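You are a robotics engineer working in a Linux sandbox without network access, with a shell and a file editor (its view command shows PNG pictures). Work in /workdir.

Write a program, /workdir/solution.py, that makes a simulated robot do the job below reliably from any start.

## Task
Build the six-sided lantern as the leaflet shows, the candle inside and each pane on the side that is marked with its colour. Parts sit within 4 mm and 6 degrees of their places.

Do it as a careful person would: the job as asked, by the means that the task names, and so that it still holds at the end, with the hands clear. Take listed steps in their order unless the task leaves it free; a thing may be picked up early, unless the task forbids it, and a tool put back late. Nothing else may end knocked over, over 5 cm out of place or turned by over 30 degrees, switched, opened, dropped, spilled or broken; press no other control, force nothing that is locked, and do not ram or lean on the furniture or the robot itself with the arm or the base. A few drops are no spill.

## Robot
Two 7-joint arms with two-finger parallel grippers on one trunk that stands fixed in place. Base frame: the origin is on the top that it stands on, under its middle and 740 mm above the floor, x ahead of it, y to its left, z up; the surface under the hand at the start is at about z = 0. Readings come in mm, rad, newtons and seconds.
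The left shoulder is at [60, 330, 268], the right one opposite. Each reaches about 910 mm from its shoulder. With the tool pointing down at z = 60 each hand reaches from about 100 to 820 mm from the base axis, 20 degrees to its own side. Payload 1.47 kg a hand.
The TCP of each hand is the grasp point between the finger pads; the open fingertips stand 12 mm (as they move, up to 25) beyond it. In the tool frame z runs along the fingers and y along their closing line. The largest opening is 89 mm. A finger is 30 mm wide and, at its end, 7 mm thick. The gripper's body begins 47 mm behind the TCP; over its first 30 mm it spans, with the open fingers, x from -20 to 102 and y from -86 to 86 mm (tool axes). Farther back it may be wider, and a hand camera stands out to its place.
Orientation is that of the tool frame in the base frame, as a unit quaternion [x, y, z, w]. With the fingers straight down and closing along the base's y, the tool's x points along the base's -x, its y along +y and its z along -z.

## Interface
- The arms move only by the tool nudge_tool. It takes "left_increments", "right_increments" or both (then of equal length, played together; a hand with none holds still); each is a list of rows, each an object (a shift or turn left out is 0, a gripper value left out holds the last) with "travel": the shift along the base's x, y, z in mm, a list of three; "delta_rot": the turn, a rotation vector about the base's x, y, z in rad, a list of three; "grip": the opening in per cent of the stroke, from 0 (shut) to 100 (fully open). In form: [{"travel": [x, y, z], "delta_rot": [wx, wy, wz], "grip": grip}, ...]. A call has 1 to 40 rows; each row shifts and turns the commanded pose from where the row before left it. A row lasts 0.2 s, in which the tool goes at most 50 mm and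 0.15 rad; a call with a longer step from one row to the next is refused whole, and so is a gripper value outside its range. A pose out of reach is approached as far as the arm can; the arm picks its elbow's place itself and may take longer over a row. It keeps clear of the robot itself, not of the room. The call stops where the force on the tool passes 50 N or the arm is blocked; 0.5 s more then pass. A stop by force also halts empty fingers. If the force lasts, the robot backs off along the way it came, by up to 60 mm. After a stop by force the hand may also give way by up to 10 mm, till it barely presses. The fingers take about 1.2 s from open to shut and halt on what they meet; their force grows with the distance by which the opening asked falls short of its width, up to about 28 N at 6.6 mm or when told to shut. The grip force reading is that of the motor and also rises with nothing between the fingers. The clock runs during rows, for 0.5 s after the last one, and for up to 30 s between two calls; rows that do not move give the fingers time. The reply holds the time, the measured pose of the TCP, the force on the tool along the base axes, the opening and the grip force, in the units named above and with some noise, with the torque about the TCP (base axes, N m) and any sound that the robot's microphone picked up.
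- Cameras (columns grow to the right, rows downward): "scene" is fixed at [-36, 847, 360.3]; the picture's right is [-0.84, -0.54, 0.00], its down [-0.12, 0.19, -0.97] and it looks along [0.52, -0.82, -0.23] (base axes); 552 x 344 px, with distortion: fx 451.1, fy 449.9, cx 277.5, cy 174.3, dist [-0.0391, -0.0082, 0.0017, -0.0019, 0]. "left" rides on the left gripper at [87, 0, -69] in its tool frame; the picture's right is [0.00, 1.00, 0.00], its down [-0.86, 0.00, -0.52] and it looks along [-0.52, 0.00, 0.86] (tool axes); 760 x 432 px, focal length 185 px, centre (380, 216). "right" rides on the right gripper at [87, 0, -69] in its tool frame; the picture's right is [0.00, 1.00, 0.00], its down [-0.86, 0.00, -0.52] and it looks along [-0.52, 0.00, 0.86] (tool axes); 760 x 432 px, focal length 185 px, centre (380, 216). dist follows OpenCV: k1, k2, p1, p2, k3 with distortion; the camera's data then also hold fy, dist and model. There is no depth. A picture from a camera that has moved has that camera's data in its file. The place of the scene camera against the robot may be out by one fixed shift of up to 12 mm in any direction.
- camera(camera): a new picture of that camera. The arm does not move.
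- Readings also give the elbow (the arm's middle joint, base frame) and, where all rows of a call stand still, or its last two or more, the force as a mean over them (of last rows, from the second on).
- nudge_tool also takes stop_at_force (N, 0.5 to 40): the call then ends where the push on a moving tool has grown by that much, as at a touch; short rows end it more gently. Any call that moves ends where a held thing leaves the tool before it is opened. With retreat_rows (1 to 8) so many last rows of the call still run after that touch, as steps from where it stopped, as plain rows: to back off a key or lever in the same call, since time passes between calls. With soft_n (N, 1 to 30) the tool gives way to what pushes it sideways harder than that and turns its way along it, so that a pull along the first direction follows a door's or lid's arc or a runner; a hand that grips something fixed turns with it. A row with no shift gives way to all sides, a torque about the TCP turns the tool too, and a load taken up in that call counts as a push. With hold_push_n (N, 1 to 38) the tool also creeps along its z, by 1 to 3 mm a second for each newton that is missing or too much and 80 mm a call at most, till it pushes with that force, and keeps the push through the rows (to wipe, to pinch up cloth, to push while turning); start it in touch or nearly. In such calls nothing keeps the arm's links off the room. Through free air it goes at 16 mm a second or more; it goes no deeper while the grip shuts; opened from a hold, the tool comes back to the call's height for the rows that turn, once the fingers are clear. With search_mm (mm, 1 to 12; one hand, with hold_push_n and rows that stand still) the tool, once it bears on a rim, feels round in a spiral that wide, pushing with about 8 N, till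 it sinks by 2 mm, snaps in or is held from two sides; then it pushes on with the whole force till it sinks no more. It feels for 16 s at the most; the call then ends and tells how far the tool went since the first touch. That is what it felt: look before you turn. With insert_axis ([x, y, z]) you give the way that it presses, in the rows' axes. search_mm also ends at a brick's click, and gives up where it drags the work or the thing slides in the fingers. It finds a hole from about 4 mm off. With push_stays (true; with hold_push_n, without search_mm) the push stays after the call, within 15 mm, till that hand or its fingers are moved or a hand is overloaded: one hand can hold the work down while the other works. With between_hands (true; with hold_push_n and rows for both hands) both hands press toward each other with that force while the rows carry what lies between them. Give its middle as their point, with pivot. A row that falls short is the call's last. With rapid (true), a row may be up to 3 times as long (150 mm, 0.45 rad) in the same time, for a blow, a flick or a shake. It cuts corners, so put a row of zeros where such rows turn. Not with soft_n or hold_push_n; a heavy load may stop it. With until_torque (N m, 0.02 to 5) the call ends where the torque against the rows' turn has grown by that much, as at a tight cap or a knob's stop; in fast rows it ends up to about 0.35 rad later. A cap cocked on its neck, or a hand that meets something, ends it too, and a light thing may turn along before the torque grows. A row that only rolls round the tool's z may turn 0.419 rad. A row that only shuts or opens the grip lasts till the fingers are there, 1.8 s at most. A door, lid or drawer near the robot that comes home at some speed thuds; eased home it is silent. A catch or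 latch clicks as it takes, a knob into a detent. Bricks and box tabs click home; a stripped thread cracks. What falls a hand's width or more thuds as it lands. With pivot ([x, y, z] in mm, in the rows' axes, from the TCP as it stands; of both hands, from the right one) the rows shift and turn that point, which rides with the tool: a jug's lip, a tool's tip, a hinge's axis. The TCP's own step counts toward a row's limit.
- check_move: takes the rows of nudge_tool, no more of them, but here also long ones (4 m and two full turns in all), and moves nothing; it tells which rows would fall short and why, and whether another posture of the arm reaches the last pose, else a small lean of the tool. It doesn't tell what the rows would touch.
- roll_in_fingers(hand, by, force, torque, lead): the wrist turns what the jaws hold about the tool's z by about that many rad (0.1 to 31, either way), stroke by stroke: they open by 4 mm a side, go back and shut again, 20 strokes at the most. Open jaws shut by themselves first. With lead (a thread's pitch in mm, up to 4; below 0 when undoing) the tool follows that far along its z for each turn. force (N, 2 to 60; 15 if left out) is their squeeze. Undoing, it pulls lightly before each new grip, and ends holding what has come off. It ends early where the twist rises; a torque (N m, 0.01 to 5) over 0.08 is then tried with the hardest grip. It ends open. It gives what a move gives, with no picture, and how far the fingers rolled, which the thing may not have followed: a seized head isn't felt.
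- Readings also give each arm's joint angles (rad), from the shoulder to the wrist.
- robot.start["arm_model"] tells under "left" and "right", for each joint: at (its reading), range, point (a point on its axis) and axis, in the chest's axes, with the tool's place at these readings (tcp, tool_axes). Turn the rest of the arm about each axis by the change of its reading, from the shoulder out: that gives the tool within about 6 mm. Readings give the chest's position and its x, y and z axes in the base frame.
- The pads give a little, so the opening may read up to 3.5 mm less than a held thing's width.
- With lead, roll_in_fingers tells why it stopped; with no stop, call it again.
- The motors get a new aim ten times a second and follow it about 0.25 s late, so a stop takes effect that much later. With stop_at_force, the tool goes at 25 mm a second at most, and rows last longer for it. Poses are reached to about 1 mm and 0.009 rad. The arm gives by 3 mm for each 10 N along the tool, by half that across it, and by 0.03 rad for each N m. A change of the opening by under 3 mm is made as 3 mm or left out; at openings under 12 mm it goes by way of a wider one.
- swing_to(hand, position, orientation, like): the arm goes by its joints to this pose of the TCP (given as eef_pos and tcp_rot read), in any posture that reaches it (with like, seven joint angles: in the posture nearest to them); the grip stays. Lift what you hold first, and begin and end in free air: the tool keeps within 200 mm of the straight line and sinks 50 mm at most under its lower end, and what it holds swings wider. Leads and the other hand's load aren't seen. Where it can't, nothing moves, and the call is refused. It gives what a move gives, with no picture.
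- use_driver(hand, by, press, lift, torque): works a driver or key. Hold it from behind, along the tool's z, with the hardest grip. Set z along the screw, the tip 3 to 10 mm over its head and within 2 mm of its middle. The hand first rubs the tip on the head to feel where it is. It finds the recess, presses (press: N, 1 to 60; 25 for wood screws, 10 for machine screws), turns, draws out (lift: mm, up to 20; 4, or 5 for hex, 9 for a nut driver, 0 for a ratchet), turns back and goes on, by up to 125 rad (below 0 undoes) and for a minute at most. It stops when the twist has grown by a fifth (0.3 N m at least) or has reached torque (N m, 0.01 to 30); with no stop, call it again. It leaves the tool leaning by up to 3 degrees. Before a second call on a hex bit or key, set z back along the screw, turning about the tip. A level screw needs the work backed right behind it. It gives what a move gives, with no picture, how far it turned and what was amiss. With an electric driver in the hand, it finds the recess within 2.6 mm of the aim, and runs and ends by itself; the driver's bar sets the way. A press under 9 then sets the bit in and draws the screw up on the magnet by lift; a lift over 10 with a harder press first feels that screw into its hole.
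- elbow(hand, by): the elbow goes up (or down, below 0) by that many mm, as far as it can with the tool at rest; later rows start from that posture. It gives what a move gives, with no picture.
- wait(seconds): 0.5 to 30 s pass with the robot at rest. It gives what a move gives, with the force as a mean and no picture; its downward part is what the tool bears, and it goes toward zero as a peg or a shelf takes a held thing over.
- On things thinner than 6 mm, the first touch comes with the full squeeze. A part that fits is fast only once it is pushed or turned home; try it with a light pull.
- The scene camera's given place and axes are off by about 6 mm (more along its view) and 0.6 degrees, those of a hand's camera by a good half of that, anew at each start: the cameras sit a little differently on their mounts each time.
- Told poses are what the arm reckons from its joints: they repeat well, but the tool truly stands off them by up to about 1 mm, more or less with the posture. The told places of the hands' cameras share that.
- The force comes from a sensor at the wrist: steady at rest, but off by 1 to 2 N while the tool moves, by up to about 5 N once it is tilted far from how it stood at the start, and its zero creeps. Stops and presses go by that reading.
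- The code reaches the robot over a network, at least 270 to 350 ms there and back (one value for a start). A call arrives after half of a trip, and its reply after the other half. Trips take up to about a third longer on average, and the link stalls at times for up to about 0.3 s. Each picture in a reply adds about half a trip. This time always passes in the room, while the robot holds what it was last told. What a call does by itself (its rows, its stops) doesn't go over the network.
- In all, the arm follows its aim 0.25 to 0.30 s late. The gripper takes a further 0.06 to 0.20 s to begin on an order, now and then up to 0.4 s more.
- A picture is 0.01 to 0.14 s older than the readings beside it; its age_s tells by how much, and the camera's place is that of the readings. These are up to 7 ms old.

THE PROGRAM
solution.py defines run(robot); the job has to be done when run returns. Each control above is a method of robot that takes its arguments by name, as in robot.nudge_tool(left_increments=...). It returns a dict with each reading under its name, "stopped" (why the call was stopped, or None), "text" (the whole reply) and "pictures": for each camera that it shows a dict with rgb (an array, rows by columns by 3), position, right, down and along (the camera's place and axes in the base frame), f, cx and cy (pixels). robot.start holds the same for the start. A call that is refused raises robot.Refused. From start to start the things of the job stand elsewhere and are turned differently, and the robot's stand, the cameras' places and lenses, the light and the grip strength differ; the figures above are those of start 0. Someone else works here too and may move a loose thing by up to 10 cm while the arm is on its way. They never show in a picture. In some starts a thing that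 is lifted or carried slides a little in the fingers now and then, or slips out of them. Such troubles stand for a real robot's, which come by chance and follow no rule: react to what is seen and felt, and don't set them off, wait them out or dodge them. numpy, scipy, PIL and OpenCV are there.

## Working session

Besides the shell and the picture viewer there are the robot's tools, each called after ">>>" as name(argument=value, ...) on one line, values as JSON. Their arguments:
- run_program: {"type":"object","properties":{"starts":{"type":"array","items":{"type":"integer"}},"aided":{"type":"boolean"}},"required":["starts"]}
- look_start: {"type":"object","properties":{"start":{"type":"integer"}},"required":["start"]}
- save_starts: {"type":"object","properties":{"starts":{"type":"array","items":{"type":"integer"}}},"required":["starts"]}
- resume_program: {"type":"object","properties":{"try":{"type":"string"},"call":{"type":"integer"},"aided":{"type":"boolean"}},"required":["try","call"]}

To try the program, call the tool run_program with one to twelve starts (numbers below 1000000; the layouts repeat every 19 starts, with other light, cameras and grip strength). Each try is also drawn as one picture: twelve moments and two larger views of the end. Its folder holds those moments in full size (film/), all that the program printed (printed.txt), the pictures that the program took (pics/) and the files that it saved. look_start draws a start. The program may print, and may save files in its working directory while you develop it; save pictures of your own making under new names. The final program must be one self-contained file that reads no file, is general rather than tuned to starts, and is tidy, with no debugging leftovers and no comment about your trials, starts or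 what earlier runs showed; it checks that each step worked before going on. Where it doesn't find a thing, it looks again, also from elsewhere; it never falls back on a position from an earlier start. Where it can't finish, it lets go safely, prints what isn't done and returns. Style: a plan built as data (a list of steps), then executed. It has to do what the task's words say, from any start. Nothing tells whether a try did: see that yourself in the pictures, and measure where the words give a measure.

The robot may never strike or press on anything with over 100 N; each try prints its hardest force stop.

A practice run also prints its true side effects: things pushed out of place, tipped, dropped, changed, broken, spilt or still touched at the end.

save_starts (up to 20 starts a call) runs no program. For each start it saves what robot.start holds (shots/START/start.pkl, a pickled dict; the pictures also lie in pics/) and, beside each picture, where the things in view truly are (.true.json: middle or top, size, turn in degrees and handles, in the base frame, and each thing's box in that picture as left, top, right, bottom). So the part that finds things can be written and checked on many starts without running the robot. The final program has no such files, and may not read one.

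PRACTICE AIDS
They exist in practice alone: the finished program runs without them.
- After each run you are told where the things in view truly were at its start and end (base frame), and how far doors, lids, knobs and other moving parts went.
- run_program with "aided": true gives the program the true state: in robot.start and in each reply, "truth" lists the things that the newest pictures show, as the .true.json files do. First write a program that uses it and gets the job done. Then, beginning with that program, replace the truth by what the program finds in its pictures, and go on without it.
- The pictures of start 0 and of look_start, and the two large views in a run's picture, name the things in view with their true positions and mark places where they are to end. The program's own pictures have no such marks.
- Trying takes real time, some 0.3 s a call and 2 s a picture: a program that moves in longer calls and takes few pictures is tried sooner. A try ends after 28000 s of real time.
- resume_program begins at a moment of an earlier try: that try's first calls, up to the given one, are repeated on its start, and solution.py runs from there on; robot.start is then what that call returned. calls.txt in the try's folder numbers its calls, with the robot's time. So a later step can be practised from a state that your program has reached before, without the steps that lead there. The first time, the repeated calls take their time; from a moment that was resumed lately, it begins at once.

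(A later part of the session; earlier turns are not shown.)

```bash
cd /workdir && cat src/g_job.py
```

```text
# ---------------------------------------------------------------- the job

# The leaflet's steps: which part goes in, its possible places on the plinth, and how far it sinks in there.
Step = namedtuple("Step", "kind colour seats depth")
PLAN = [Step("candle", None, [place(z=RECESS_FLOOR)], DECK - RECESS_FLOOR),
        *[Step("post", None, SOCKETS, TENON)] * 6,
        *[Step("pane", colour, SIDES, POST_TOP - DECK) for colour in 2 * COLOURS],
        Step("roof", None, [place(z=POST_TOP - ROOF_SKIRT)], ROOF_SKIRT)]
MOVES = 30                  # the most that are spent on one step

# Where the hands go to look over the table: x, y, z and heading. The further rounds serve if something is missing.
LOOK_OUTS = [[(460, -260, 330, 190), (450, 180, 330, 180), (420, 450, 330, 200), (450, -50, 330, 180)],
             [(300, -200, 300, 150), (330, 300, 300, 240), (480, 330, 300, 120), (330, 60, 300, 200)],
             [(450, -150, 300, 260), (450, 80, 300, 100), (300, 450, 300, 150), (280, -50, 300, 230)]]
PASSING_LOOKS = [(50, 110), (110, 0), (0, 0)]                                # the wrist's turn and the way aside
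CALIBRATION_LOOKS = [(100, 280), (100, 170), (0, 170), (-100, 170)]         # the wrist's turn and the height


class Builder:
    def __init__(self, robot):
        readings = dict(robot.start)
        self.hands = Hand(robot, "left", readings), Hand(robot, "right", readings)
        self.table = Table()

    def other(self, hand):
        return self.hands[hand is self.hands[0]]

    def make_room(self, hand, path):
        """Takes the other hand out of the way of this one's path, unless it is holding a part out."""
        other = self.other(hand)
        aside = np.clip(260 + max(other.side * at[1, 3] for at in path), 0, 460)
        if other.side * other.at[1, 3] < aside - 15 and not other.part:
            other.swing([other.aside(max(aside, 330))])

    def bring(self, hand, path, joints=None):
        """Swings an empty hand to the beginning of a path."""
        self.make_room(hand, path)
        hand.swing(path, joints)

    def look_over(self, look_outs):
        """Views from these places, each with the hand that took it."""
        views = []
        for x, y, z, heading in look_outs:
            hand = self.hands[y < 0]
            self.bring(hand, [tool_at([x, y, z], heading)])
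            views.append((hand, hand.look()))
        return views

    def look_round(self, spot):
        """Views of a spot from three sides, as far as the nearer hand gets there."""
        hand, views = min(self.hands, key=lambda hand: abs(hand.polar(spot)[0] - 380)), []
        for wrist in (100, 0, -100):
            try:
                self.bring(hand, [hand.looking_at(spot, wrist, TRAVEL_HEIGHT)])
                views.append(hand.look())
            except Trouble:
                continue
        return views

    def survey(self):
        """Finds the kit, calibrates both cameras on the plinth, and reads the colours."""
        table, seen, calibrated = self.table, [], False
        for look_outs in LOOK_OUTS:
            seen += self.look_over(look_outs)
            if not calibrated:
                found = table.search([view for _, view in seen], table.plinth, calibrated=False)
                if not found:
                    continue
                table.plinth.at, calibrated = at_height(found.at, 0), True
                seen += [(hand, view) for hand in self.hands[::-1] for view in self.calibrate(hand)]
                for hand, view in seen:
                    view.mount = hand.mount
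            views = [view for _, view in seen]
            for thing in table.things:
                if thing.at is None:
                    found = table.search(views, thing)
                    thing.at = found and found.at
            if all(thing.at is not None for thing in table.things) and table.read_colours(views):
                for view in views:
                    table.read_grooves(view)
                return
        missing = [thing.name for thing in table.things if thing.at is None]
        raise Trouble(f"not found: {', '.join(missing)}" if missing else "the colours cannot be told apart")

    def calibrate(self, hand):
        """Works out how the hand's camera sits on its mount from views round the plinth, and returns these."""
        plinth = self.table.plinth
        for _ in range(3):
            self.bring(hand, [hand.looking_at(plinth.at, *look) for look in CALIBRATION_LOOKS])
            sightings = []
            for look in CALIBRATION_LOOKS:
                hand.follow(hand.arc(hand.at, hand.looking_at(plinth.at, *look)))
                view = hand.look()
                found = self.table.search([view], plinth, near=True, calibrated=False)
                if found:
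                    plinth.at = at_height(found.at, 0)
                    sightings.append((view, found.at))
            found = len(sightings) > 2 and fit_mount(sightings, plinth.body)
            if found and found.share > 0.7:
                hand.mount, plinth.at = sightings[0][0].mount, found.at
                return [view for view, _ in sightings]
        raise Trouble(f"the {hand.name} camera gives no clear view of the plinth")

    def watch(self, hand, thing, wary=True):
        """Takes a look that brings the held part's place and the thing's up to date, and tells whether all is well.

        If either has moved much, the hand leaves its place to find out how.
        """
        view = hand.look()
        if hand.part and hand.has_slid(view, self.table.shape()) and wary:
            self.inspect(hand)
            return False
        load = Shape().add(hand.part.kind.shape, hand.held) if hand.part else Shape()
        if thing and not self.table.track(view, thing, load):
            self.find_again(hand, thing)
            return False
        if not hand.part:
            self.table.read_grooves(view)
        return True

    def find_again(self, hand, thing):
        """Looks for a thing that is no longer where it was, from above and from both sides."""
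        hand.rise()
        above, views = hand.at, []
        for aside in (0, 110, -110):
            try:
                hand.travel(place(y=hand.side * aside) @ above)
            except Trouble:
                continue
            views.append(hand.look())
            found = self.table.search(views, thing, near=True)
            if found:
                thing.at = found.at
                return
        raise Trouble(f"the {thing.name} is out of sight")

    def inspect(self, hand):
        """Shows the held part to the other hand's camera, which sees from the side how it sits between the pads."""
        other, part = self.other(hand), hand.part
        spot = MEETING + [0, hand.side * 55, 60]
        hand.travel(place(*spot, 180 - heading_of(hand.at)) @ frame(hand.at[:3, :3], np.zeros(3)))
        path = [other.aside()] + other.arc(other.aside(), other.level(130))
        other.swing(path)
        other.follow(path)
        views = [hand.look(), other.look()]
        other.withdraw()
        if not hand.holds():
            raise Trouble("it slipped out of the fingers")
        held = fit_from_two_sides(views, part, hand.known)
        if held is not None:
            hand.hold(held, fit_in_hand(views[0], part, held, self.table.shape()))

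    def approach(self, options):
        """Brings a hand to the beginning of the first of these ways that is open, and returns that way."""
        for way in islice(options, 8):
            with suppress(Trouble):
                self.bring(way.hand, way.path, way.joints)
                if way.hand.can_follow(way.path):
                    return way
        raise NoWay("no hand gets at it")

    def take(self, way):
        """Picks the part up, unless a closer look calls for another way; tells whether it did."""
        hand, part, grip, planned = way.hand, way.part, way.grip, way.part.at
        for back in (max(200 - (planned @ grip.tool)[2, 3], 75) if lean_of(planned) < 15 else 75, 50):
            hand.glide(backed_off(part, grip, back), grip.opening)
            if part.thing is not self.table.ground:
                if not self.watch(hand, part.thing):
                    return False
            elif not self.table.track_stray(hand.look(), part):
                raise Trouble("it is not where it was seen")
            if abs(untwist(inverse(planned) @ part.at)).max() > 15:
                hand.rise()
                return False
        goal, out = backed_off(part, grip, 0), part.at[:3, :3] @ grip.out
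        hand.settle(backed_off(part, grip, 45), within=1.0)
        if not hand.close_on(goal, out, grip):
            part.missed_at.append(goal)
            raise Trouble("the fingers did not get hold of it")
        miss = (inverse(hand.at) @ goal)[:3, 3]
        hand.part, part.in_doubt = part, True
        hand.hold(place(miss[0], 0, miss[2]) @ inverse(grip.tool))
        part.move_to(None)
        if self.other(hand).part:
            self.other(hand).let_go()
            self.other(hand).withdraw()
        stopped = hand.shift(25 * out, 5)
        if stopped:
            raise Trouble(stopped)
        hand.rise(step=15)
        return True

    def pass_over(self, giver, seats):
        """Holds a part upright that was picked up lying, and takes it by its top with the other hand."""
        taker, part, table = self.other(giver), giver.part, self.table
        self.make_room(giver, [giver.level(0)])
        giver.travel(giver.level(130))
        giver.glide(giver.level(0))
        spot, views = (giver.at @ giver.held), [giver.look()]
        looks = [place(y=taker.side * aside) @ taker.looking_at(spot, wrist, MEETING[2] + 190) for wrist, aside in PASSING_LOOKS]
        self.bring(taker, looks)
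        for look in looks:
            taker.follow(taker.arc(taker.at, look))
            views.append(taker.look())
        held = fit_from_two_sides(views, part, giver.held) if giver.holds() else None
        if held is None:
            raise Trouble("it is not seen in the fingers")
        giver.hold(held)
        at, table.ground.body = views[0].tool @ held, views[0].gripper
        with suppress(NoWay):
            table.note_stray(part, views, end_for_end(at, PANE_HEIGHT) if part.colour and at[2, 2] < 0 else at)
            for _ in range(3):
                way = self.approach(way for way in ways(table, part, seats, self.hands) if way.seat)
                if self.take(way):
                    table.ground.body = Shape()
                    return way
        raise Trouble("the other hand cannot take it")

    def offer(self, hand, seat, along, across, turn):
        """One try to push the held part into its seat, a little off the place that is seen; tells if it went in."""
        hides_seat = hand.part.kind.name == "roof"

        def goal():
            at = seat.thing.at @ seat.local @ place(yaw=turn) @ inverse(hand.held)
            return frame(np.eye(3), place(yaw=heading_of(at))[:3, :2] @ [along, across]) @ at

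        def stand_point():
            radius, azimuth = hand.polar(goal())
            about_shoulder = place(*hand.shoulder, yaw=hand.side * np.degrees(120 * hides_seat / radius))
            return at_height(about_shoulder @ inverse(place(*hand.shoulder)) @ goal(), TRAVEL_HEIGHT)

        for wary in (True, True, False, False):
            hand.travel(stand_point())
            if not self.watch(hand, seat.thing, wary):
                continue
            hand.travel(at_height(goal(), TRAVEL_HEIGHT))
            if not hand.lower(raised(goal(), seat.depth + 10), 25):
                self.inspect(hand)
            elif self.watch(hand, None if hides_seat else seat.thing, wary):
                break
        else:
            raise Trouble("it cannot be lined up with its place")
        hand.settle(raised(goal(), seat.depth + 10))
        near_enough = np.clip(seat.depth / 3, 4, 7)
        short = hand.push_home(goal(), seat.depth)
        if short is not None and near_enough < short < seat.depth - 5:
            short = hand.push_home(goal(), seat.depth)
        if not hand.holds():
            raise Trouble("it slipped out of the fingers")
        if short is not None and short < near_enough:
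            return True
        hand.shift([0, 0, max(10, goal()[2, 3] + seat.depth + 10 - hand.at[2, 3])], 4)
        return False

    def put(self, hand, seat):
        """Puts the held part into a seat and lets go of it."""
        part = hand.part
        for count, offset in enumerate(2 * part.kind.tries[:1] + part.kind.tries):
            if count % 5 == 2:
                self.inspect(hand)
            if self.offer(hand, seat, *offset):
                hand.let_go()
                part.move_to(seat.thing, seat.local)
                hand.shift([0, 0, 60], 10)
                return
        raise Trouble("it does not go into its place")

    def confirm(self, hand, part):
        """Looks at a part that has been let go of, from up to three sides, till it is seen to sit in its place."""
        spot, heading, inward = hand.at[:3, 3], heading_of(hand.at), -np.sign(hand.wrist(hand.at))
        for turn in (60, 100, 140):
            hand.travel(tool_at(spot, heading + inward * turn))
            view = hand.look()
            if self.table.track(view, part.thing, Shape()) and self.table.sits([view], part):
                part.fitted = True
                return
        raise Trouble("it is not seen to sit in its place")

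    def lay_down(self, hand):
        """Sets the held part down on the table where it has most room."""
        for goal in clear_places(self.table, hand, self.hands)[:100:10]:
            with suppress(Trouble):
                self.make_room(hand, [goal])
                hand.travel(raised(goal, 50))
                break
        if hand.holds():
            hand.feel_down(hand.at[2, 3], 4, 4)
        hand.let_go()

    def free_hands(self):
        """Leaves both hands empty, upright and above the kit. A held part goes back to its holder if it can."""
        self.table.ground.body = Shape()
        for hand in sorted(self.hands, key=lambda hand: hand.part is not None):
            if hand.part:
                hand.part.move_to(None)
            if hand.part and hand.holds() and not hand.grasp.across:
                with suppress(Trouble):
                    self.make_room(hand, [hand.part.home.thing.at])
                    self.put(hand, hand.part.home)
            if hand.part and hand.holds():
                self.lay_down(hand)
            elif hand.part:
                hand.let_go()
            hand.withdraw()
            hand.rise(step=15)

    def look_for(self, part, seats):
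        """Finds out where a part is after a mishap: back in its holder, in one of its seats, or astray."""
        self.free_hands()
        spot = part.left_at = part.middle if part.thing else part.left_at
        seats = [part.home] + [seat for seat in seats if gap(spot, seat.thing.at @ seat.local) < 40]
        views = self.look_round(spot)
        if not (views and self.table.find_seated(views, part, seats)):
            for look_outs in LOOK_OUTS:
                views += [view for _, view in self.look_over(look_outs)]
                if self.table.find_seated(views, part, seats) or self.table.find_stray(views, part, seats):
                    break
        part.in_doubt = False

    def fetch(self, part, seats):
        """Takes a part to one of the seats, or at least out of a tight spot."""
        way = self.approach(ways(self.table, part, seats, self.hands))
        if self.take(way):
            way = self.pass_over(way.hand, seats) if way.grip.purpose == "pass" else way
            if way.seat:
                self.put(way.hand, way.seat)
                self.confirm(way.hand, part)

    def shove(self, part):
        """Shoves a stray part gently with shut fingers to where it has more room."""
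        way = self.approach(shoves(self.table, part, self.hands))
        hand, start, end = way.hand, way.path[1], way.path[-2]
        part.in_doubt = True
        part.missed_at.append(start)
        hand.glide(at_height(start, 170), opening=0)
        hand.settle(at_height(start, 165), within=1.0)
        if hand.feel_down(hand.at[2, 3] - start[2, 3] + 3, 4, 4):
            hand.shift([0, 0, 1], 1)
        along = end[:3, 3] - start[:3, 3]
        hand.feel(along, 4, 4)
        hand.shift(-6 * unit(along), 3)

    def moves(self, part, step, turn):
        """Yields what may be done next with a part, each with its rank.

        The steps take their turns, but a part gone astray comes first. If it is hemmed in on its holder, the others
        there do.
        """
        seats, astray = self.table.free_seats(step), part.thing is self.table.ground
        if part.in_doubt or astray or not part.thing:
            yield (-1 if part.in_doubt else 4,), part, partial(self.look_for, part, seats)
        if part.thing:
            nearness = min(hand.polar(part.at)[0] for hand in self.hands)
            yield (0 if astray else 2, turn, part.failures, nearness), part, partial(self.fetch, part, seats)
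        if astray:
            yield (3 if gap(part.middle, part.home.thing.at) < 80 else 1,), part, partial(self.shove, part)

    def make_move(self, moves):
        """Makes the best of the moves for which there is a way, and returns the part that it concerned."""
        for _, part, act in sorted(moves, key=lambda move: move[0]):
            try:
                act()
            except NoWay:
                continue
            except Trouble as trouble:
                print(f"{name_of(part.colour, part.kind.name)}: {trouble}")
                part.in_doubt = True
            return part
        raise Trouble("no hand gets at the next part")

    def advance(self, steps):
        """Works at these steps till one is done, and returns it."""
        step_of = {part: step for step in steps[::-1] for part in self.table.spare(step.kind, step.colour)}
        for _ in range(MOVES):
            part = self.make_move(move for part, step in step_of.items() for move in self.moves(part, step, steps.index(step)))
            if part.fitted:
                return step_of[part]
            part.failures += 1
        raise Trouble(f"no {steps[0].kind} can be got into its place")

    def stand_clear(self):
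        """Lets go of what is still held, and takes both hands up and aside."""
        for act in (self.free_hands, *(partial(hand.swing, [hand.aside()]) for hand in self.hands)):
            try:
                act()
            except (Trouble, self.hands[0].robot.Refused) as trouble:
                print(trouble)


def name_of(colour, kind):
    return f"{colour} {kind}" if colour else kind


def run(robot):
    builder, to_do = Builder(robot), list(PLAN)
    try:
        builder.survey()
        while to_do:
            to_do.remove(builder.advance([step for step in to_do if step.kind == to_do[0].kind]))
    except (Trouble, robot.Refused) as trouble:
        print(f"Stopped: {trouble}.")
    builder.stand_clear()
    left = ", ".join(name_of(step.colour, step.kind) for step in to_do)
    print(f"Not done: {left}." if to_do else "The lantern is built.")
```

```bash
cd /workdir && cat src/f_world.py
```

```text
# ---------------------------------------------------------------- what stands on the table

@dataclass
class Kind:
    name: str
    shape: Shape            # as it is seen from close by
    standing: Shape         # as it is seen on a plinth or holder
    rough: Shape            # as it is seen when it may lie anyhow
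    tone: str
    rolls: bool
    period: int             # the turn after which it is the same again
    grip: float             # the TCP's height above its foot
    width: float            # what the jaws close on
    opening: float          # the jaws' gap on the way in
    turns: dict             # the headings that the hand may have against it, each with its cost
    tries: list             # the shifts along and across the hand, and the turns, with which it is offered to its seat
    lying_grips: range      # how far from its foot it may be picked up when it lies
    low_grip: float         # up to where such a grip leaves room for the other hand


ANY_TURN = dict.fromkeys(range(0, 360, 15), 0)
GROOVE_IN_SIGHT = {60: 0, 90: 0, 30: 10, -60: 0, -90: 0, -30: 10}
POST_TURNS = {**GROOVE_IN_SIGHT, **dict.fromkeys((0, 120, 150, 180, -150, -120), 60)}


def both_ways(*offsets):
    return [(0, 0, 0)] + [tuple(sign * value for value in offset) for offset in offsets for sign in (1, -1)]


SHIFTS = both_ways((1.2, 0, 0), (0, 1.2, 0), (2.5, 0, 0), (0, 2.5, 0), (4, 0, 0))
TWISTS = both_ways((0, 0, 4), (2.5, 0, 0), (0, 0, 8), (2.5, 0, 4), (2.5, 0, -4), (0, 0, 12), (0, 2, 0), (5, 0, 0))
KINDS = {kind.name: kind for kind in (
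    Kind("candle", CANDLE, CANDLE, CANDLE, "pale", rolls=True, period=45, grip=42, width=38, opening=62,
         turns=ANY_TURN, tries=SHIFTS, lying_grips=range(0, 45, 11), low_grip=0),
    Kind("post", POST, standing_post_shape(), round_post_shape(), "brass", rolls=True, period=360, grip=107, width=18,
         opening=36, turns=POST_TURNS, tries=TWISTS, lying_grips=range(11, 122, 11), low_grip=55),
    Kind("pane", PANE, loose_pane_shape(), PANE, "glass", rolls=False, period=180, grip=90, width=4, opening=22,
         turns={0: 0, 180: 0}, tries=SHIFTS, lying_grips=range(0, 111, 11), low_grip=44),
    Kind("roof", ROOF, ROOF, ROOF, "brass", rolls=False, period=60, grip=95, width=20.4, opening=45,
         turns=ANY_TURN, tries=SHIFTS, lying_grips=range(0), low_grip=0))}

# A place for a part on a thing, and how far the part sinks into it.
Seat = namedtuple("Seat", "thing local depth")


class Part:
    """A part of the kit. It lies at its local place on a thing, or is on its way."""

    def __init__(self, kind, home):
        self.kind, self.home = KINDS[kind], home
        self.colour, self.thing, self.local = None, None, None
        self.fitted, self.in_doubt, self.failures, self.evidence = False, False, 0, 0.0
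        self.left_at, self.missed_at = None, []         # where a hand last had it, and where grips on it failed
        self.views = []                                 # those that show it, if it has gone astray
        self.move_to(home.thing, home.local)

    def move_to(self, thing, local=None):
        if self.thing:
            self.thing.parts.remove(self)
        self.thing, self.local = thing, local
        if thing:
            thing.parts.append(self)

    @property
    def at(self):
        return self.thing.at @ self.local

    @property
    def middle(self):
        return self.at @ place(*self.kind.rough.filling.mean(0))

    @property
    def tone(self):
        return self.colour or self.kind.tone


class Thing:
    """What stands on the table as one: a plinth or holder with the parts in it, or a part by itself."""

    def __init__(self, name, body, period):
        self.name, self.body, self.period = name, body, period
        self.at, self.parts = None, []
        self.freedom = np.array([1, 1, 0, 0, 0, period > 0], float)
        self.least_share = 0.6 if period else 0.45

    def shape(self, without=None):
        shape = Shape().add(self.body, np.eye(4))
        for part in self.parts:
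            if part is not without:
                shape.add(part.kind.standing, part.local)
        return shape


class Table:
    def __init__(self):
        self.plinth = Thing("plinth", plinth_shape(), 60)
        self.ground = Thing("table", Shape(), 0)            # bears the parts that have gone astray
        self.ground.at = np.eye(4)
        self.things, self.parts, self.marks = [self.plinth], [], None
        for thing, kind, slots, depth in ((Thing("roof", Shape(), 60), "roof", [np.eye(4)], 0),
                                          (Thing("post holder", POST_HOLDER, 180), "post", POST_SLOTS, TENON),
                                          (Thing("pane holder", PANE_HOLDER, 180), "pane", PANE_SLOTS, 16),
                                          (Thing("candle", Shape(), 0), "candle", [np.eye(4)], 0)):
            self.things.append(thing)
            self.parts += [Part(kind, Seat(thing, slot, depth)) for slot in slots]

    def shape(self, without=None):
        """All that has been found, in the base frame, but for one thing or part."""
        shape = Shape()
        for thing in self.things + [self.ground]:
            if thing.at is not None and thing is not without:
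                shape.add(thing.shape(without), thing.at)
        return shape

    def spare(self, kind, colour=None):
        """The parts of that kind and colour which are not yet in the lantern."""
        return [part for part in self.parts if not part.fitted and part.kind.name == kind and colour in (None, part.colour)]

    def free_seats(self, step):
        """The step's seats that are still empty; of the sides, the one with its mark next to the last part."""
        fitted = [part for part in self.plinth.parts if part.fitted]
        places = [at for k, at in enumerate(step.seats) if not step.colour or self.marks[k] == step.colour]
        places = [at for at in places if all(part.kind.name != step.kind or gap(part.local, at) > 5 for part in fitted)]
        if step.colour:
            places = [min(places, key=lambda at: gap(at, fitted[-1].local))]
        return [Seat(self.plinth, at, step.depth) for at in places]

    def search(self, views, thing, near=False, calibrated=True):
        """The best fit of a thing to the views, anywhere or near its last place; None if none is good.

        Before the cameras are calibrated it is fitted to one view only, in which it may seem to float or be sunk.
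        """
        shape, others = thing.shape(), self.shape(without=thing)
        area, yaws = WORK_AREA, np.arange(0, max(thing.period, 5), 5)
        if near:
            area = thing.at[:2, 3] + np.array([[-140], [140]])
            yaws = yaw_of(thing.at) + (np.arange(-45, 46, 5) if thing.period else yaws)
        found = []
        for at in likely_places(views, shape, area, yaws):
            best = best_views(views, shape, at, others, 2 if calibrated else 1)
            at = snap(best, shape, [at], others, 8 * thing.freedom)
            if calibrated:
                one = fit(best, shape, at, others, 20 * thing.freedom)
            else:
                one = fit(best, shape, at, others, ON_TABLE + [0, 0, 10, 0, 0, 0], reaches=(4, 2.5, 1.5, 1, 1))
            if one.share > thing.least_share + 0.05 and one.count >= 30:
                found.append((one.share + colour_match(best, shape, one.at, others), one))
        return max(found, key=lambda pair: pair[0])[1] if found else None

    def track(self, view, thing, load):
        """Brings a thing's place up to date from one view, and tells whether it was seen."""
        shape, others = thing.shape(), self.shape(without=thing).add(load, view.tool)
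        found = fit([view], shape, snap([view], shape, [thing.at], others, 7 * thing.freedom, toll=2), others,
                    4 * thing.freedom)
        if found.share > thing.least_share and found.count >= 15:
            thing.at = found.at
        return thing.at is found.at or not shape.solids

    def locate(self, views, part, guesses):
        """The best fit of a single part to the views, near one of these places; the earlier ones are likelier."""
        shape, others = part.kind.shape, self.shape(without=part)
        freedom = np.array([1, 1, 3, 2, 2, 2 * (part.kind.name != "candle")])
        fits = [fit(views, shape, snap(views, shape, [at], others, [0, 0, 2, 0, 0, 0]), others, freedom) for at in guesses]
        return fits[np.argmax([found.share - 0.02 * k for k, found in enumerate(fits)])]

    def sits(self, views, part):
        """Whether the views show the part down in its seat."""
        found = self.locate(views, part, [raised(part.at, z) for z in range(0, 17, 4)])
        miss = untwist(inverse(part.at) @ found.at)
        if part.colour and colour_votes(views, [part.colour], apply(part.at, PANE_FACE), self.shape(without=part)) < 0.4:
            return False
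        return found.share > 0.6 and np.linalg.norm(miss[:3]) < 3.5 and np.linalg.norm(miss[3:]) < 5

    def find_seated(self, views, part, seats):
        """Tells whether the views show a part in one of these seats, and notes that."""
        for seat in seats:
            part.move_to(seat.thing, seat.local)
            found, before = self.search(views, seat.thing, near=seat.depth > 0), seat.thing.at
            seat.thing.at = found.at if found else before
            if self.sits(best_views(views, part.kind.shape, part.at, self.shape(without=part), 3), part):
                part.fitted = seat.thing is self.plinth
                return True
            seat.thing.at = seat.thing.at if seat.depth else before
        part.move_to(None)
        return False

    def find_stray(self, views, part, seats):
        """Tells whether the views show a part anywhere and anyhow, perhaps askew in a seat, and notes that."""
        kind, others = part.kind, self.shape(without=part)
        known = [other for other in self.parts if other.thing and other is not part]
        maps = [unexplained(view, part, known) for view in views]
        spots = [apply(seat.thing.at @ seat.local, kind.rough.corners.mean(0)) for seat in seats]
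        trials = [fill_blob(views, maps, kind.rough, *start) for start in product([*spots, *blobs(views, maps)], (2, 150))]
        most, found = max(votes for _, votes in trials), []
        for at, votes in trials:
            if votes > 0:
                best = best_views(views, kind.rough, at, others)
                found.append((fit_loose(best, kind, at, others), best, 0.2 * votes / most))

        def worth(one):
            return worth_of(*one[:2], part, others) + one[2]

        found = [(best_nearby(*one[:2], part, others), *one[1:]) for one in sorted(found, key=worth)[-2:]]
        best = max(found, key=worth, default=None)
        if best and worth(best) > 1.0 and best[0].share > 0.6:
            self.note_stray(part, best[1], best[0].at)
        return part.thing is self.ground

    def note_stray(self, part, views, at):
        part.views, points, others = views, part.kind.rough.filling, self.shape(without=part)
        at = levelled(views, part.kind.rough, at, others)
        if part.kind.name == "post" and lean_of(at) < 60:
            at = turned_by_grooves(views, at, others)
        lifted = [raised(at, by) for by in np.arange(0, 6, 0.5)]
        sunk = [-min(others.clearance(apply(at, points)).min(), apply(at, points)[:, 2].min(), 0) for at in lifted]
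        part.move_to(self.ground, lifted[np.argmin(sunk + 0.1 * np.arange(len(sunk)))])

    def track_stray(self, view, part):
        """Brings a stray part's place up to date with one more view, and tells whether that shows it."""
        views, others = part.views[-5:] + [view], self.shape(without=part)
        at = fit_loose(views, part.kind, part.at, others, reaches=(2.5, 1.5, 1, 1)).at
        self.note_stray(part, views, at)
        return fit([view], part.kind.rough, at, others, np.ones(6), reaches=(1.5, 1)).share > 0.4

    def read_grooves(self, view):
        """A post stands in its slot either way round; the notches in its top tell which."""
        for post in self.parts:
            if post.kind.name == "post" and post.thing is post.home.thing:
                if view.shows(apply(post.at, np.vstack(NOTCHES)), Shape(), self.shape(without=post)).all():
                    post.evidence += notch_contrast(view, post.at)
                if post.evidence < 0:
                    post.local, post.evidence = post.local @ place(yaw=180), -post.evidence
                    post.home = post.home._replace(local=post.home.local @ place(yaw=180))

    def read_colours(self, views):
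        """Reads the colours of the plinth's marks and of the panes, and tells whether they are all clear."""
        panes = self.spare("pane")
        marks = [apply(self.plinth.at @ place(yaw=60 * k + 30), MARK) for k in range(6)]
        self.marks = two_of_each(np.array([colour_votes(views, MARK_TONES, points, self.shape(without=self.plinth))
                                           for points in marks]))
        colours = two_of_each(np.array([colour_votes(views, COLOURS, apply(pane.at, PANE_FACE), self.shape(without=pane))
                                        for pane in panes]))
        if not (self.marks and colours):
            return False
        for k, (pane, colour) in enumerate(zip(panes, colours)):
            pane.colour = colour
            self.plinth.body.patch(MARK_TONES[COLOURS.index(self.marks[k])], apply(place(yaw=60 * k + 30), MARK))
        return True


# ---------------------------------------------------------------- choosing a grip

# In the part's frame: the tool's place and the direction from which it comes. A grip serves to "seat" the part, to
# "pass" it to the other hand, or only to "move" it to where there is more room.
Grip = namedtuple("Grip", "tool out across purpose width opening cost")
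Way = namedtuple("Way", "hand part grip seat joints path")
CAMERA_HOUSING = block(np.linspace(62, 106, 5), np.linspace(-24, 24, 5), np.linspace(-150, -56, 9))
TILTS = {0: 0, -10: 25, -20: 60, -30: 110, 10: 40, 20: 80}
WRIST_RANGE = 140.0
OTHER_SHOULDER_ROOM = 235.0
LEAFLET_FOOT = 480.0        # the leaflet stands at least this far ahead


def grips_from_above(part):
    kind, up = part.kind, np.array([0, 0, 1])
    for (turn, turn_cost), (tilt, tilt_cost) in product(kind.turns.items(), TILTS.items()):
        tool = tool_at([0, 0, kind.grip], turn) @ nodded(tilt)
        yield Grip(tool, up, False, "seat", kind.width, kind.opening, turn_cost + tilt_cost)
        for shift in (0, 7, -7, 14, -14, 21, -21) if kind.name == "pane" and part.thing.name == "table" else ():
            yield Grip(place(shift, 0, 16) @ tool, up, False, "move", kind.width, 14, 400 + 3 * abs(shift) + tilt_cost)


def grips_from_across(part):
    """Grips on a part that lies, with the fingertips no deeper than what it lies on."""
    kind = part.kind
    for reverse, height, tilt, play in product((False, True), kind.lying_grips, (0, 20, 40, -20), (18, 9)):
        end = end_for_end(np.eye(4), kind.rough.corners[:, 2].max()) if reverse else np.eye(4)
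        passes = tilt == 0 and height <= kind.low_grip and (kind.name == "pane" or not reverse)
        cost = 300 + 300 * (not passes) + abs(height - kind.low_grip) + 2 * abs(tilt) + 8 * (18 - play)
        (x, y, _), up = (part.at @ end)[2, :3], part.at[2, :3]
        for turn in np.degrees(np.arctan2(y, x)) + np.arange(-30, 31, 15) if kind.rolls else range(0, 360, 90):
            depth, width, _ = np.ptp(apply(place(yaw=-turn), kind.rough.corners), axis=0)
            tips = [depth / 2 - min(depth, 35) + 16 * abs(np.sin(np.radians(tilt))), 0, height]
            tool = end @ place(yaw=turn) @ tool_at(tips, 0) @ nodded(90 + tilt) @ place(z=-finger_length(width))
            out = unit(up - up @ tool[:3, 1] * tool[:3, 1])
            yield Grip(tool, out, True, "pass" if passes else "move", width, width + play, cost)


@cache
def whole_hand(opening):
    return gripper_shape(opening).solid(CAMERA_HOUSING)


def room_for(hand_shape, tool, obstacles):
    """How near the hand at that place comes to these points; below 0 where they are inside it."""
    points = apply(inverse(tool), obstacles)
    points = points[(points[:, 2] < 45) & (np.linalg.norm(points, axis=1) < 220)]
    return hand_shape.clearance(points).min(initial=99)


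def crowding(hand_shape, tool, obstacles):
    """The cost of coming nearer to the obstacles than is comfortable."""
    room = room_for(hand_shape, tool, obstacles)
    return 40 * max(0.0, 8 - room) + 120 * max(0.0, -1 - room)


def kit_points(table, part):
    """Points on all the kit but this part."""
    shape = table.shape(without=part)
    others = [other for other in table.parts if other.thing and other is not part]
    return np.vstack([shape.edges[::2, 0], shape.corners] + [apply(other.at, other.kind.rough.filling) for other in others])


def robot_points(hands):
    """Points on the robot's columns."""
    columns = [(*hand.shoulder, 70) for hand in hands] + [(0, 0, 45)]
    return np.vstack([ring(radius, z) + [x, y, 0] for x, y, radius in columns for z in range(10, 340, 25)])


def room_points(table, part, hands):
    """Points on the robot, on a hand that holds the part out, and on the leaflet behind the kit."""
    points = [robot_points(hands)] + [apply(hand.at, CAMERA_HOUSING) for hand in hands if hand.part]
    for at, reach in ((part.at, 100 if part.kind.name == "roof" else 55), (table.plinth.at, 105)):
        wall = block([max(at[0, 3] + reach, LEAFLET_FOOT)], at[1, 3] + np.arange(-150, 151, 20), range(0, 260, 20))
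        points.append(wall + np.outer(wall[:, 2], [0.5, 0, 0]))
    return np.vstack(points)


def is_blocked(hand_shape, tool, kit, solids):
    """Whether the hand at that place would be in the table or in the kit."""
    corners = apply(tool, hand_shape.corners)
    return min(corners[:, 2].min(), solids.clearance(corners).min(), room_for(hand_shape, tool, kit)) < -1.5


def grips_by_cost(table, part, seats, hands):
    """All the ways to get the part from where it is to one of the seats, the most comfortable first."""
    astray, kit, solids = part.thing is table.ground, kit_points(table, part), table.shape(without=part)
    obstacles = np.vstack([kit, room_points(table, part, hands)])
    turned = [seat._replace(local=seat.local @ place(yaw=yaw)) for seat in seats for yaw in range(0, 360, part.kind.period)]
    found = []
    for grip in [*grips_from_above(part), *grips_from_across(part)]:
        start, hand_shape = part.at @ grip.tool, whole_hand(round(grip.opening) - 3)
        if min(-start[2, 2], part.at[2, :3] @ grip.out) < 0.55:
            continue
        stages = [(hand_shape, 2), (whole_hand(round(grip.width)), 2), (hand_shape, 20), (hand_shape, 45)]
        if astray and any(is_blocked(shape, backed_off(part, grip, by), kit, solids) for shape, by in stages):
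            continue
        start_cost = grip.cost + crowding(hand_shape, start, obstacles) + lean_of(start) * (1 + 2 * astray)
        start_cost += 150 * sum(abs(untwist(inverse(start) @ at)).max() < 8 for at in part.missed_at)
        for hand, other in (hands, hands[::-1]):
            if grip.purpose != "seat":
                seat, end = None, hand.level(0) if grip.purpose == "pass" else at_height(start, TRAVEL_HEIGHT)
                shoulder_room = max(hand.polar(seat.thing.at @ seat.local)[0] for seat in seats)
            else:
                seat = min(turned, key=lambda seat: abs(hand.wrist(seat.thing.at @ seat.local @ grip.tool)))
                end = seat.thing.at @ seat.local @ grip.tool
                shoulder_room = other.polar(end)[0]
            wrist = max(abs(hand.wrist(at)) for at in (start, end))
            awkward = wrist > WRIST_RANGE or min(shoulder_room, other.polar(start)[0]) < OTHER_SHOULDER_ROOM
            if not hand.part and (astray or not awkward):
                reach = max(hand.polar(start)[0] - other.polar(start)[0], 0) + 0.2 * hand.polar(end)[0]
                cost = start_cost + crowding(hand_shape, end, obstacles) + 0.5 * wrist + reach + 400 * awkward
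                found.append((cost, hand, grip, seat, end))
    return sorted(found, key=lambda way: way[0])


def backed_off(part, grip, by):
    """The tool's place that far from the grip, on the line along which it comes."""
    return part.at @ place(*by * grip.out) @ grip.tool


def ways(table, part, seats, hands):
    """Yields the grips that an arm can carry through, with a liking for those which keep its elbow tucked in."""
    trials = sorted(product(grips_by_cost(table, part, seats, hands), EXTRA_ROOMS), key=lambda one: one[0][0] + 2 * one[1])
    for (cost, hand, grip, seat, end), extra_room in trials[:400]:
        near = backed_off(part, grip, 75)
        over = at_height(near, max(TRAVEL_HEIGHT, near[2, 3] + 30))
        path = [over] + straight(over, near, 60) + [backed_off(part, grip, 0), near, over]
        path += hand.route(over, end, step=70, turn=25)
        joints = hand.posture(path, extra_room) if cost < 2500 else None
        if joints is not None:
            yield Way(hand, part, grip, seat, joints, path)


def clear_places(table, hand, hands):
    """Places for the tool at which the part that it holds rests on the table, the roomiest first."""
    x, _, z = hand.held[:3, 2]
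    nod = nodded(wrap(np.degrees(np.arctan2(z, x)) + 90 * (not hand.grasp.across), 180))
    load = np.vstack([apply(hand.held, hand.part.kind.rough.filling[::4]), whole_hand(round(hand.grasp.opening)).corners])
    obstacles, found = cKDTree(np.vstack([kit_points(table, hand.part), robot_points(hands)])[:, :2]), []
    for radius, azimuth, wrist in product(range(240, 560, 20), range(-40, 80, 5), range(-90, 91, 30)):
        spot = hand.shoulder + radius * place(yaw=-hand.side * azimuth)[:2, 0]
        tool = tool_at(spot, 180 + wrist - hand.side * azimuth, 0) @ nod
        points = apply(tool, load)
        if 170 < points[:, 0].min() and points[:, 0].max() < LEAFLET_FOOT:
            room = min(obstacles.query(points[:, :2])[0].min(), 45)
            found.append((0.02 * gap(tool, hand.at) + 0.03 * abs(wrist) - room, raised(tool, -points[:, 2].min())))
    return [tool for _, tool in sorted(found, key=lambda one: one[0])]


def level_room(points, obstacles):
    """How much room these points have on average, seen from above."""
    return np.minimum(cKDTree(obstacles[:, :2]).query(points[:, :2])[0], 45).mean()


def shoves(table, part, hands):
    """Yields ways to shove a part that cannot be gripped to where it has more room, the most promising first."""
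    body, solids, kit = apply(part.at, part.kind.rough.filling), table.shape(without=part), kit_points(table, part)
    obstacles, middle = np.vstack([kit, room_points(table, part, hands)]), body.mean(0)
    finger, found = whole_hand(0), []
    least = min(solids.clearance(body).min(), 0) - 2
    for bearing, length in product(range(0, 360, 15), (45, 75, 110)):
        along = place(yaw=bearing)[:3, 0]
        if any(solids.clearance(body + by * along).min() < least for by in range(15, length + 1, 15)):
            continue
        gain = level_room(body + length * along, obstacles) - 0.05 * length
        if not (WORK_AREA[0] + 90 < middle[:2] + length * along[:2]).all():
            continue
        for tip, aside, turn in product({1, DECK + 3, max(1, middle[2] - 10)}, (0, -12, 12), range(0, 360, 90)):
            ahead = apply(inverse(place(*middle[:2], tip, bearing) @ place(y=aside)), body)
            ahead = ahead[(abs(ahead[:, 1]) < 10) & (ahead[:, 2] > 1)]
            if len(ahead):
                spot = apply(place(*middle[:2], tip, bearing), [ahead[:, 0].min() - 26, aside, finger_length(0)])
                line = [tool_at(spot + by * along, bearing + turn) for by in np.linspace(0, length + 15, 6)]
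                tried = sum(gap(line[0], at) < 20 for at in part.missed_at)
                found.append((0.1 * abs(aside) + 0.03 * abs(tip - middle[2]) + 30 * tried - gain, line))
    for _, line in sorted(found, key=lambda one: one[0]):
        if room_for(finger, line[0], body) > 3 and not any(is_blocked(finger, at, obstacles, solids) for at in line):
            path = [at_height(line[0], TRAVEL_HEIGHT), *line, at_height(line[-1], TRAVEL_HEIGHT)]
            for hand in sorted(hands, key=lambda hand: abs(hand.polar(line[0])[0] - 380)):
                joints = hand.posture(path) if abs(hand.wrist(line[0])) < WRIST_RANGE else None
                if joints is not None:
                    yield Way(hand, part, None, None, joints, path)
```

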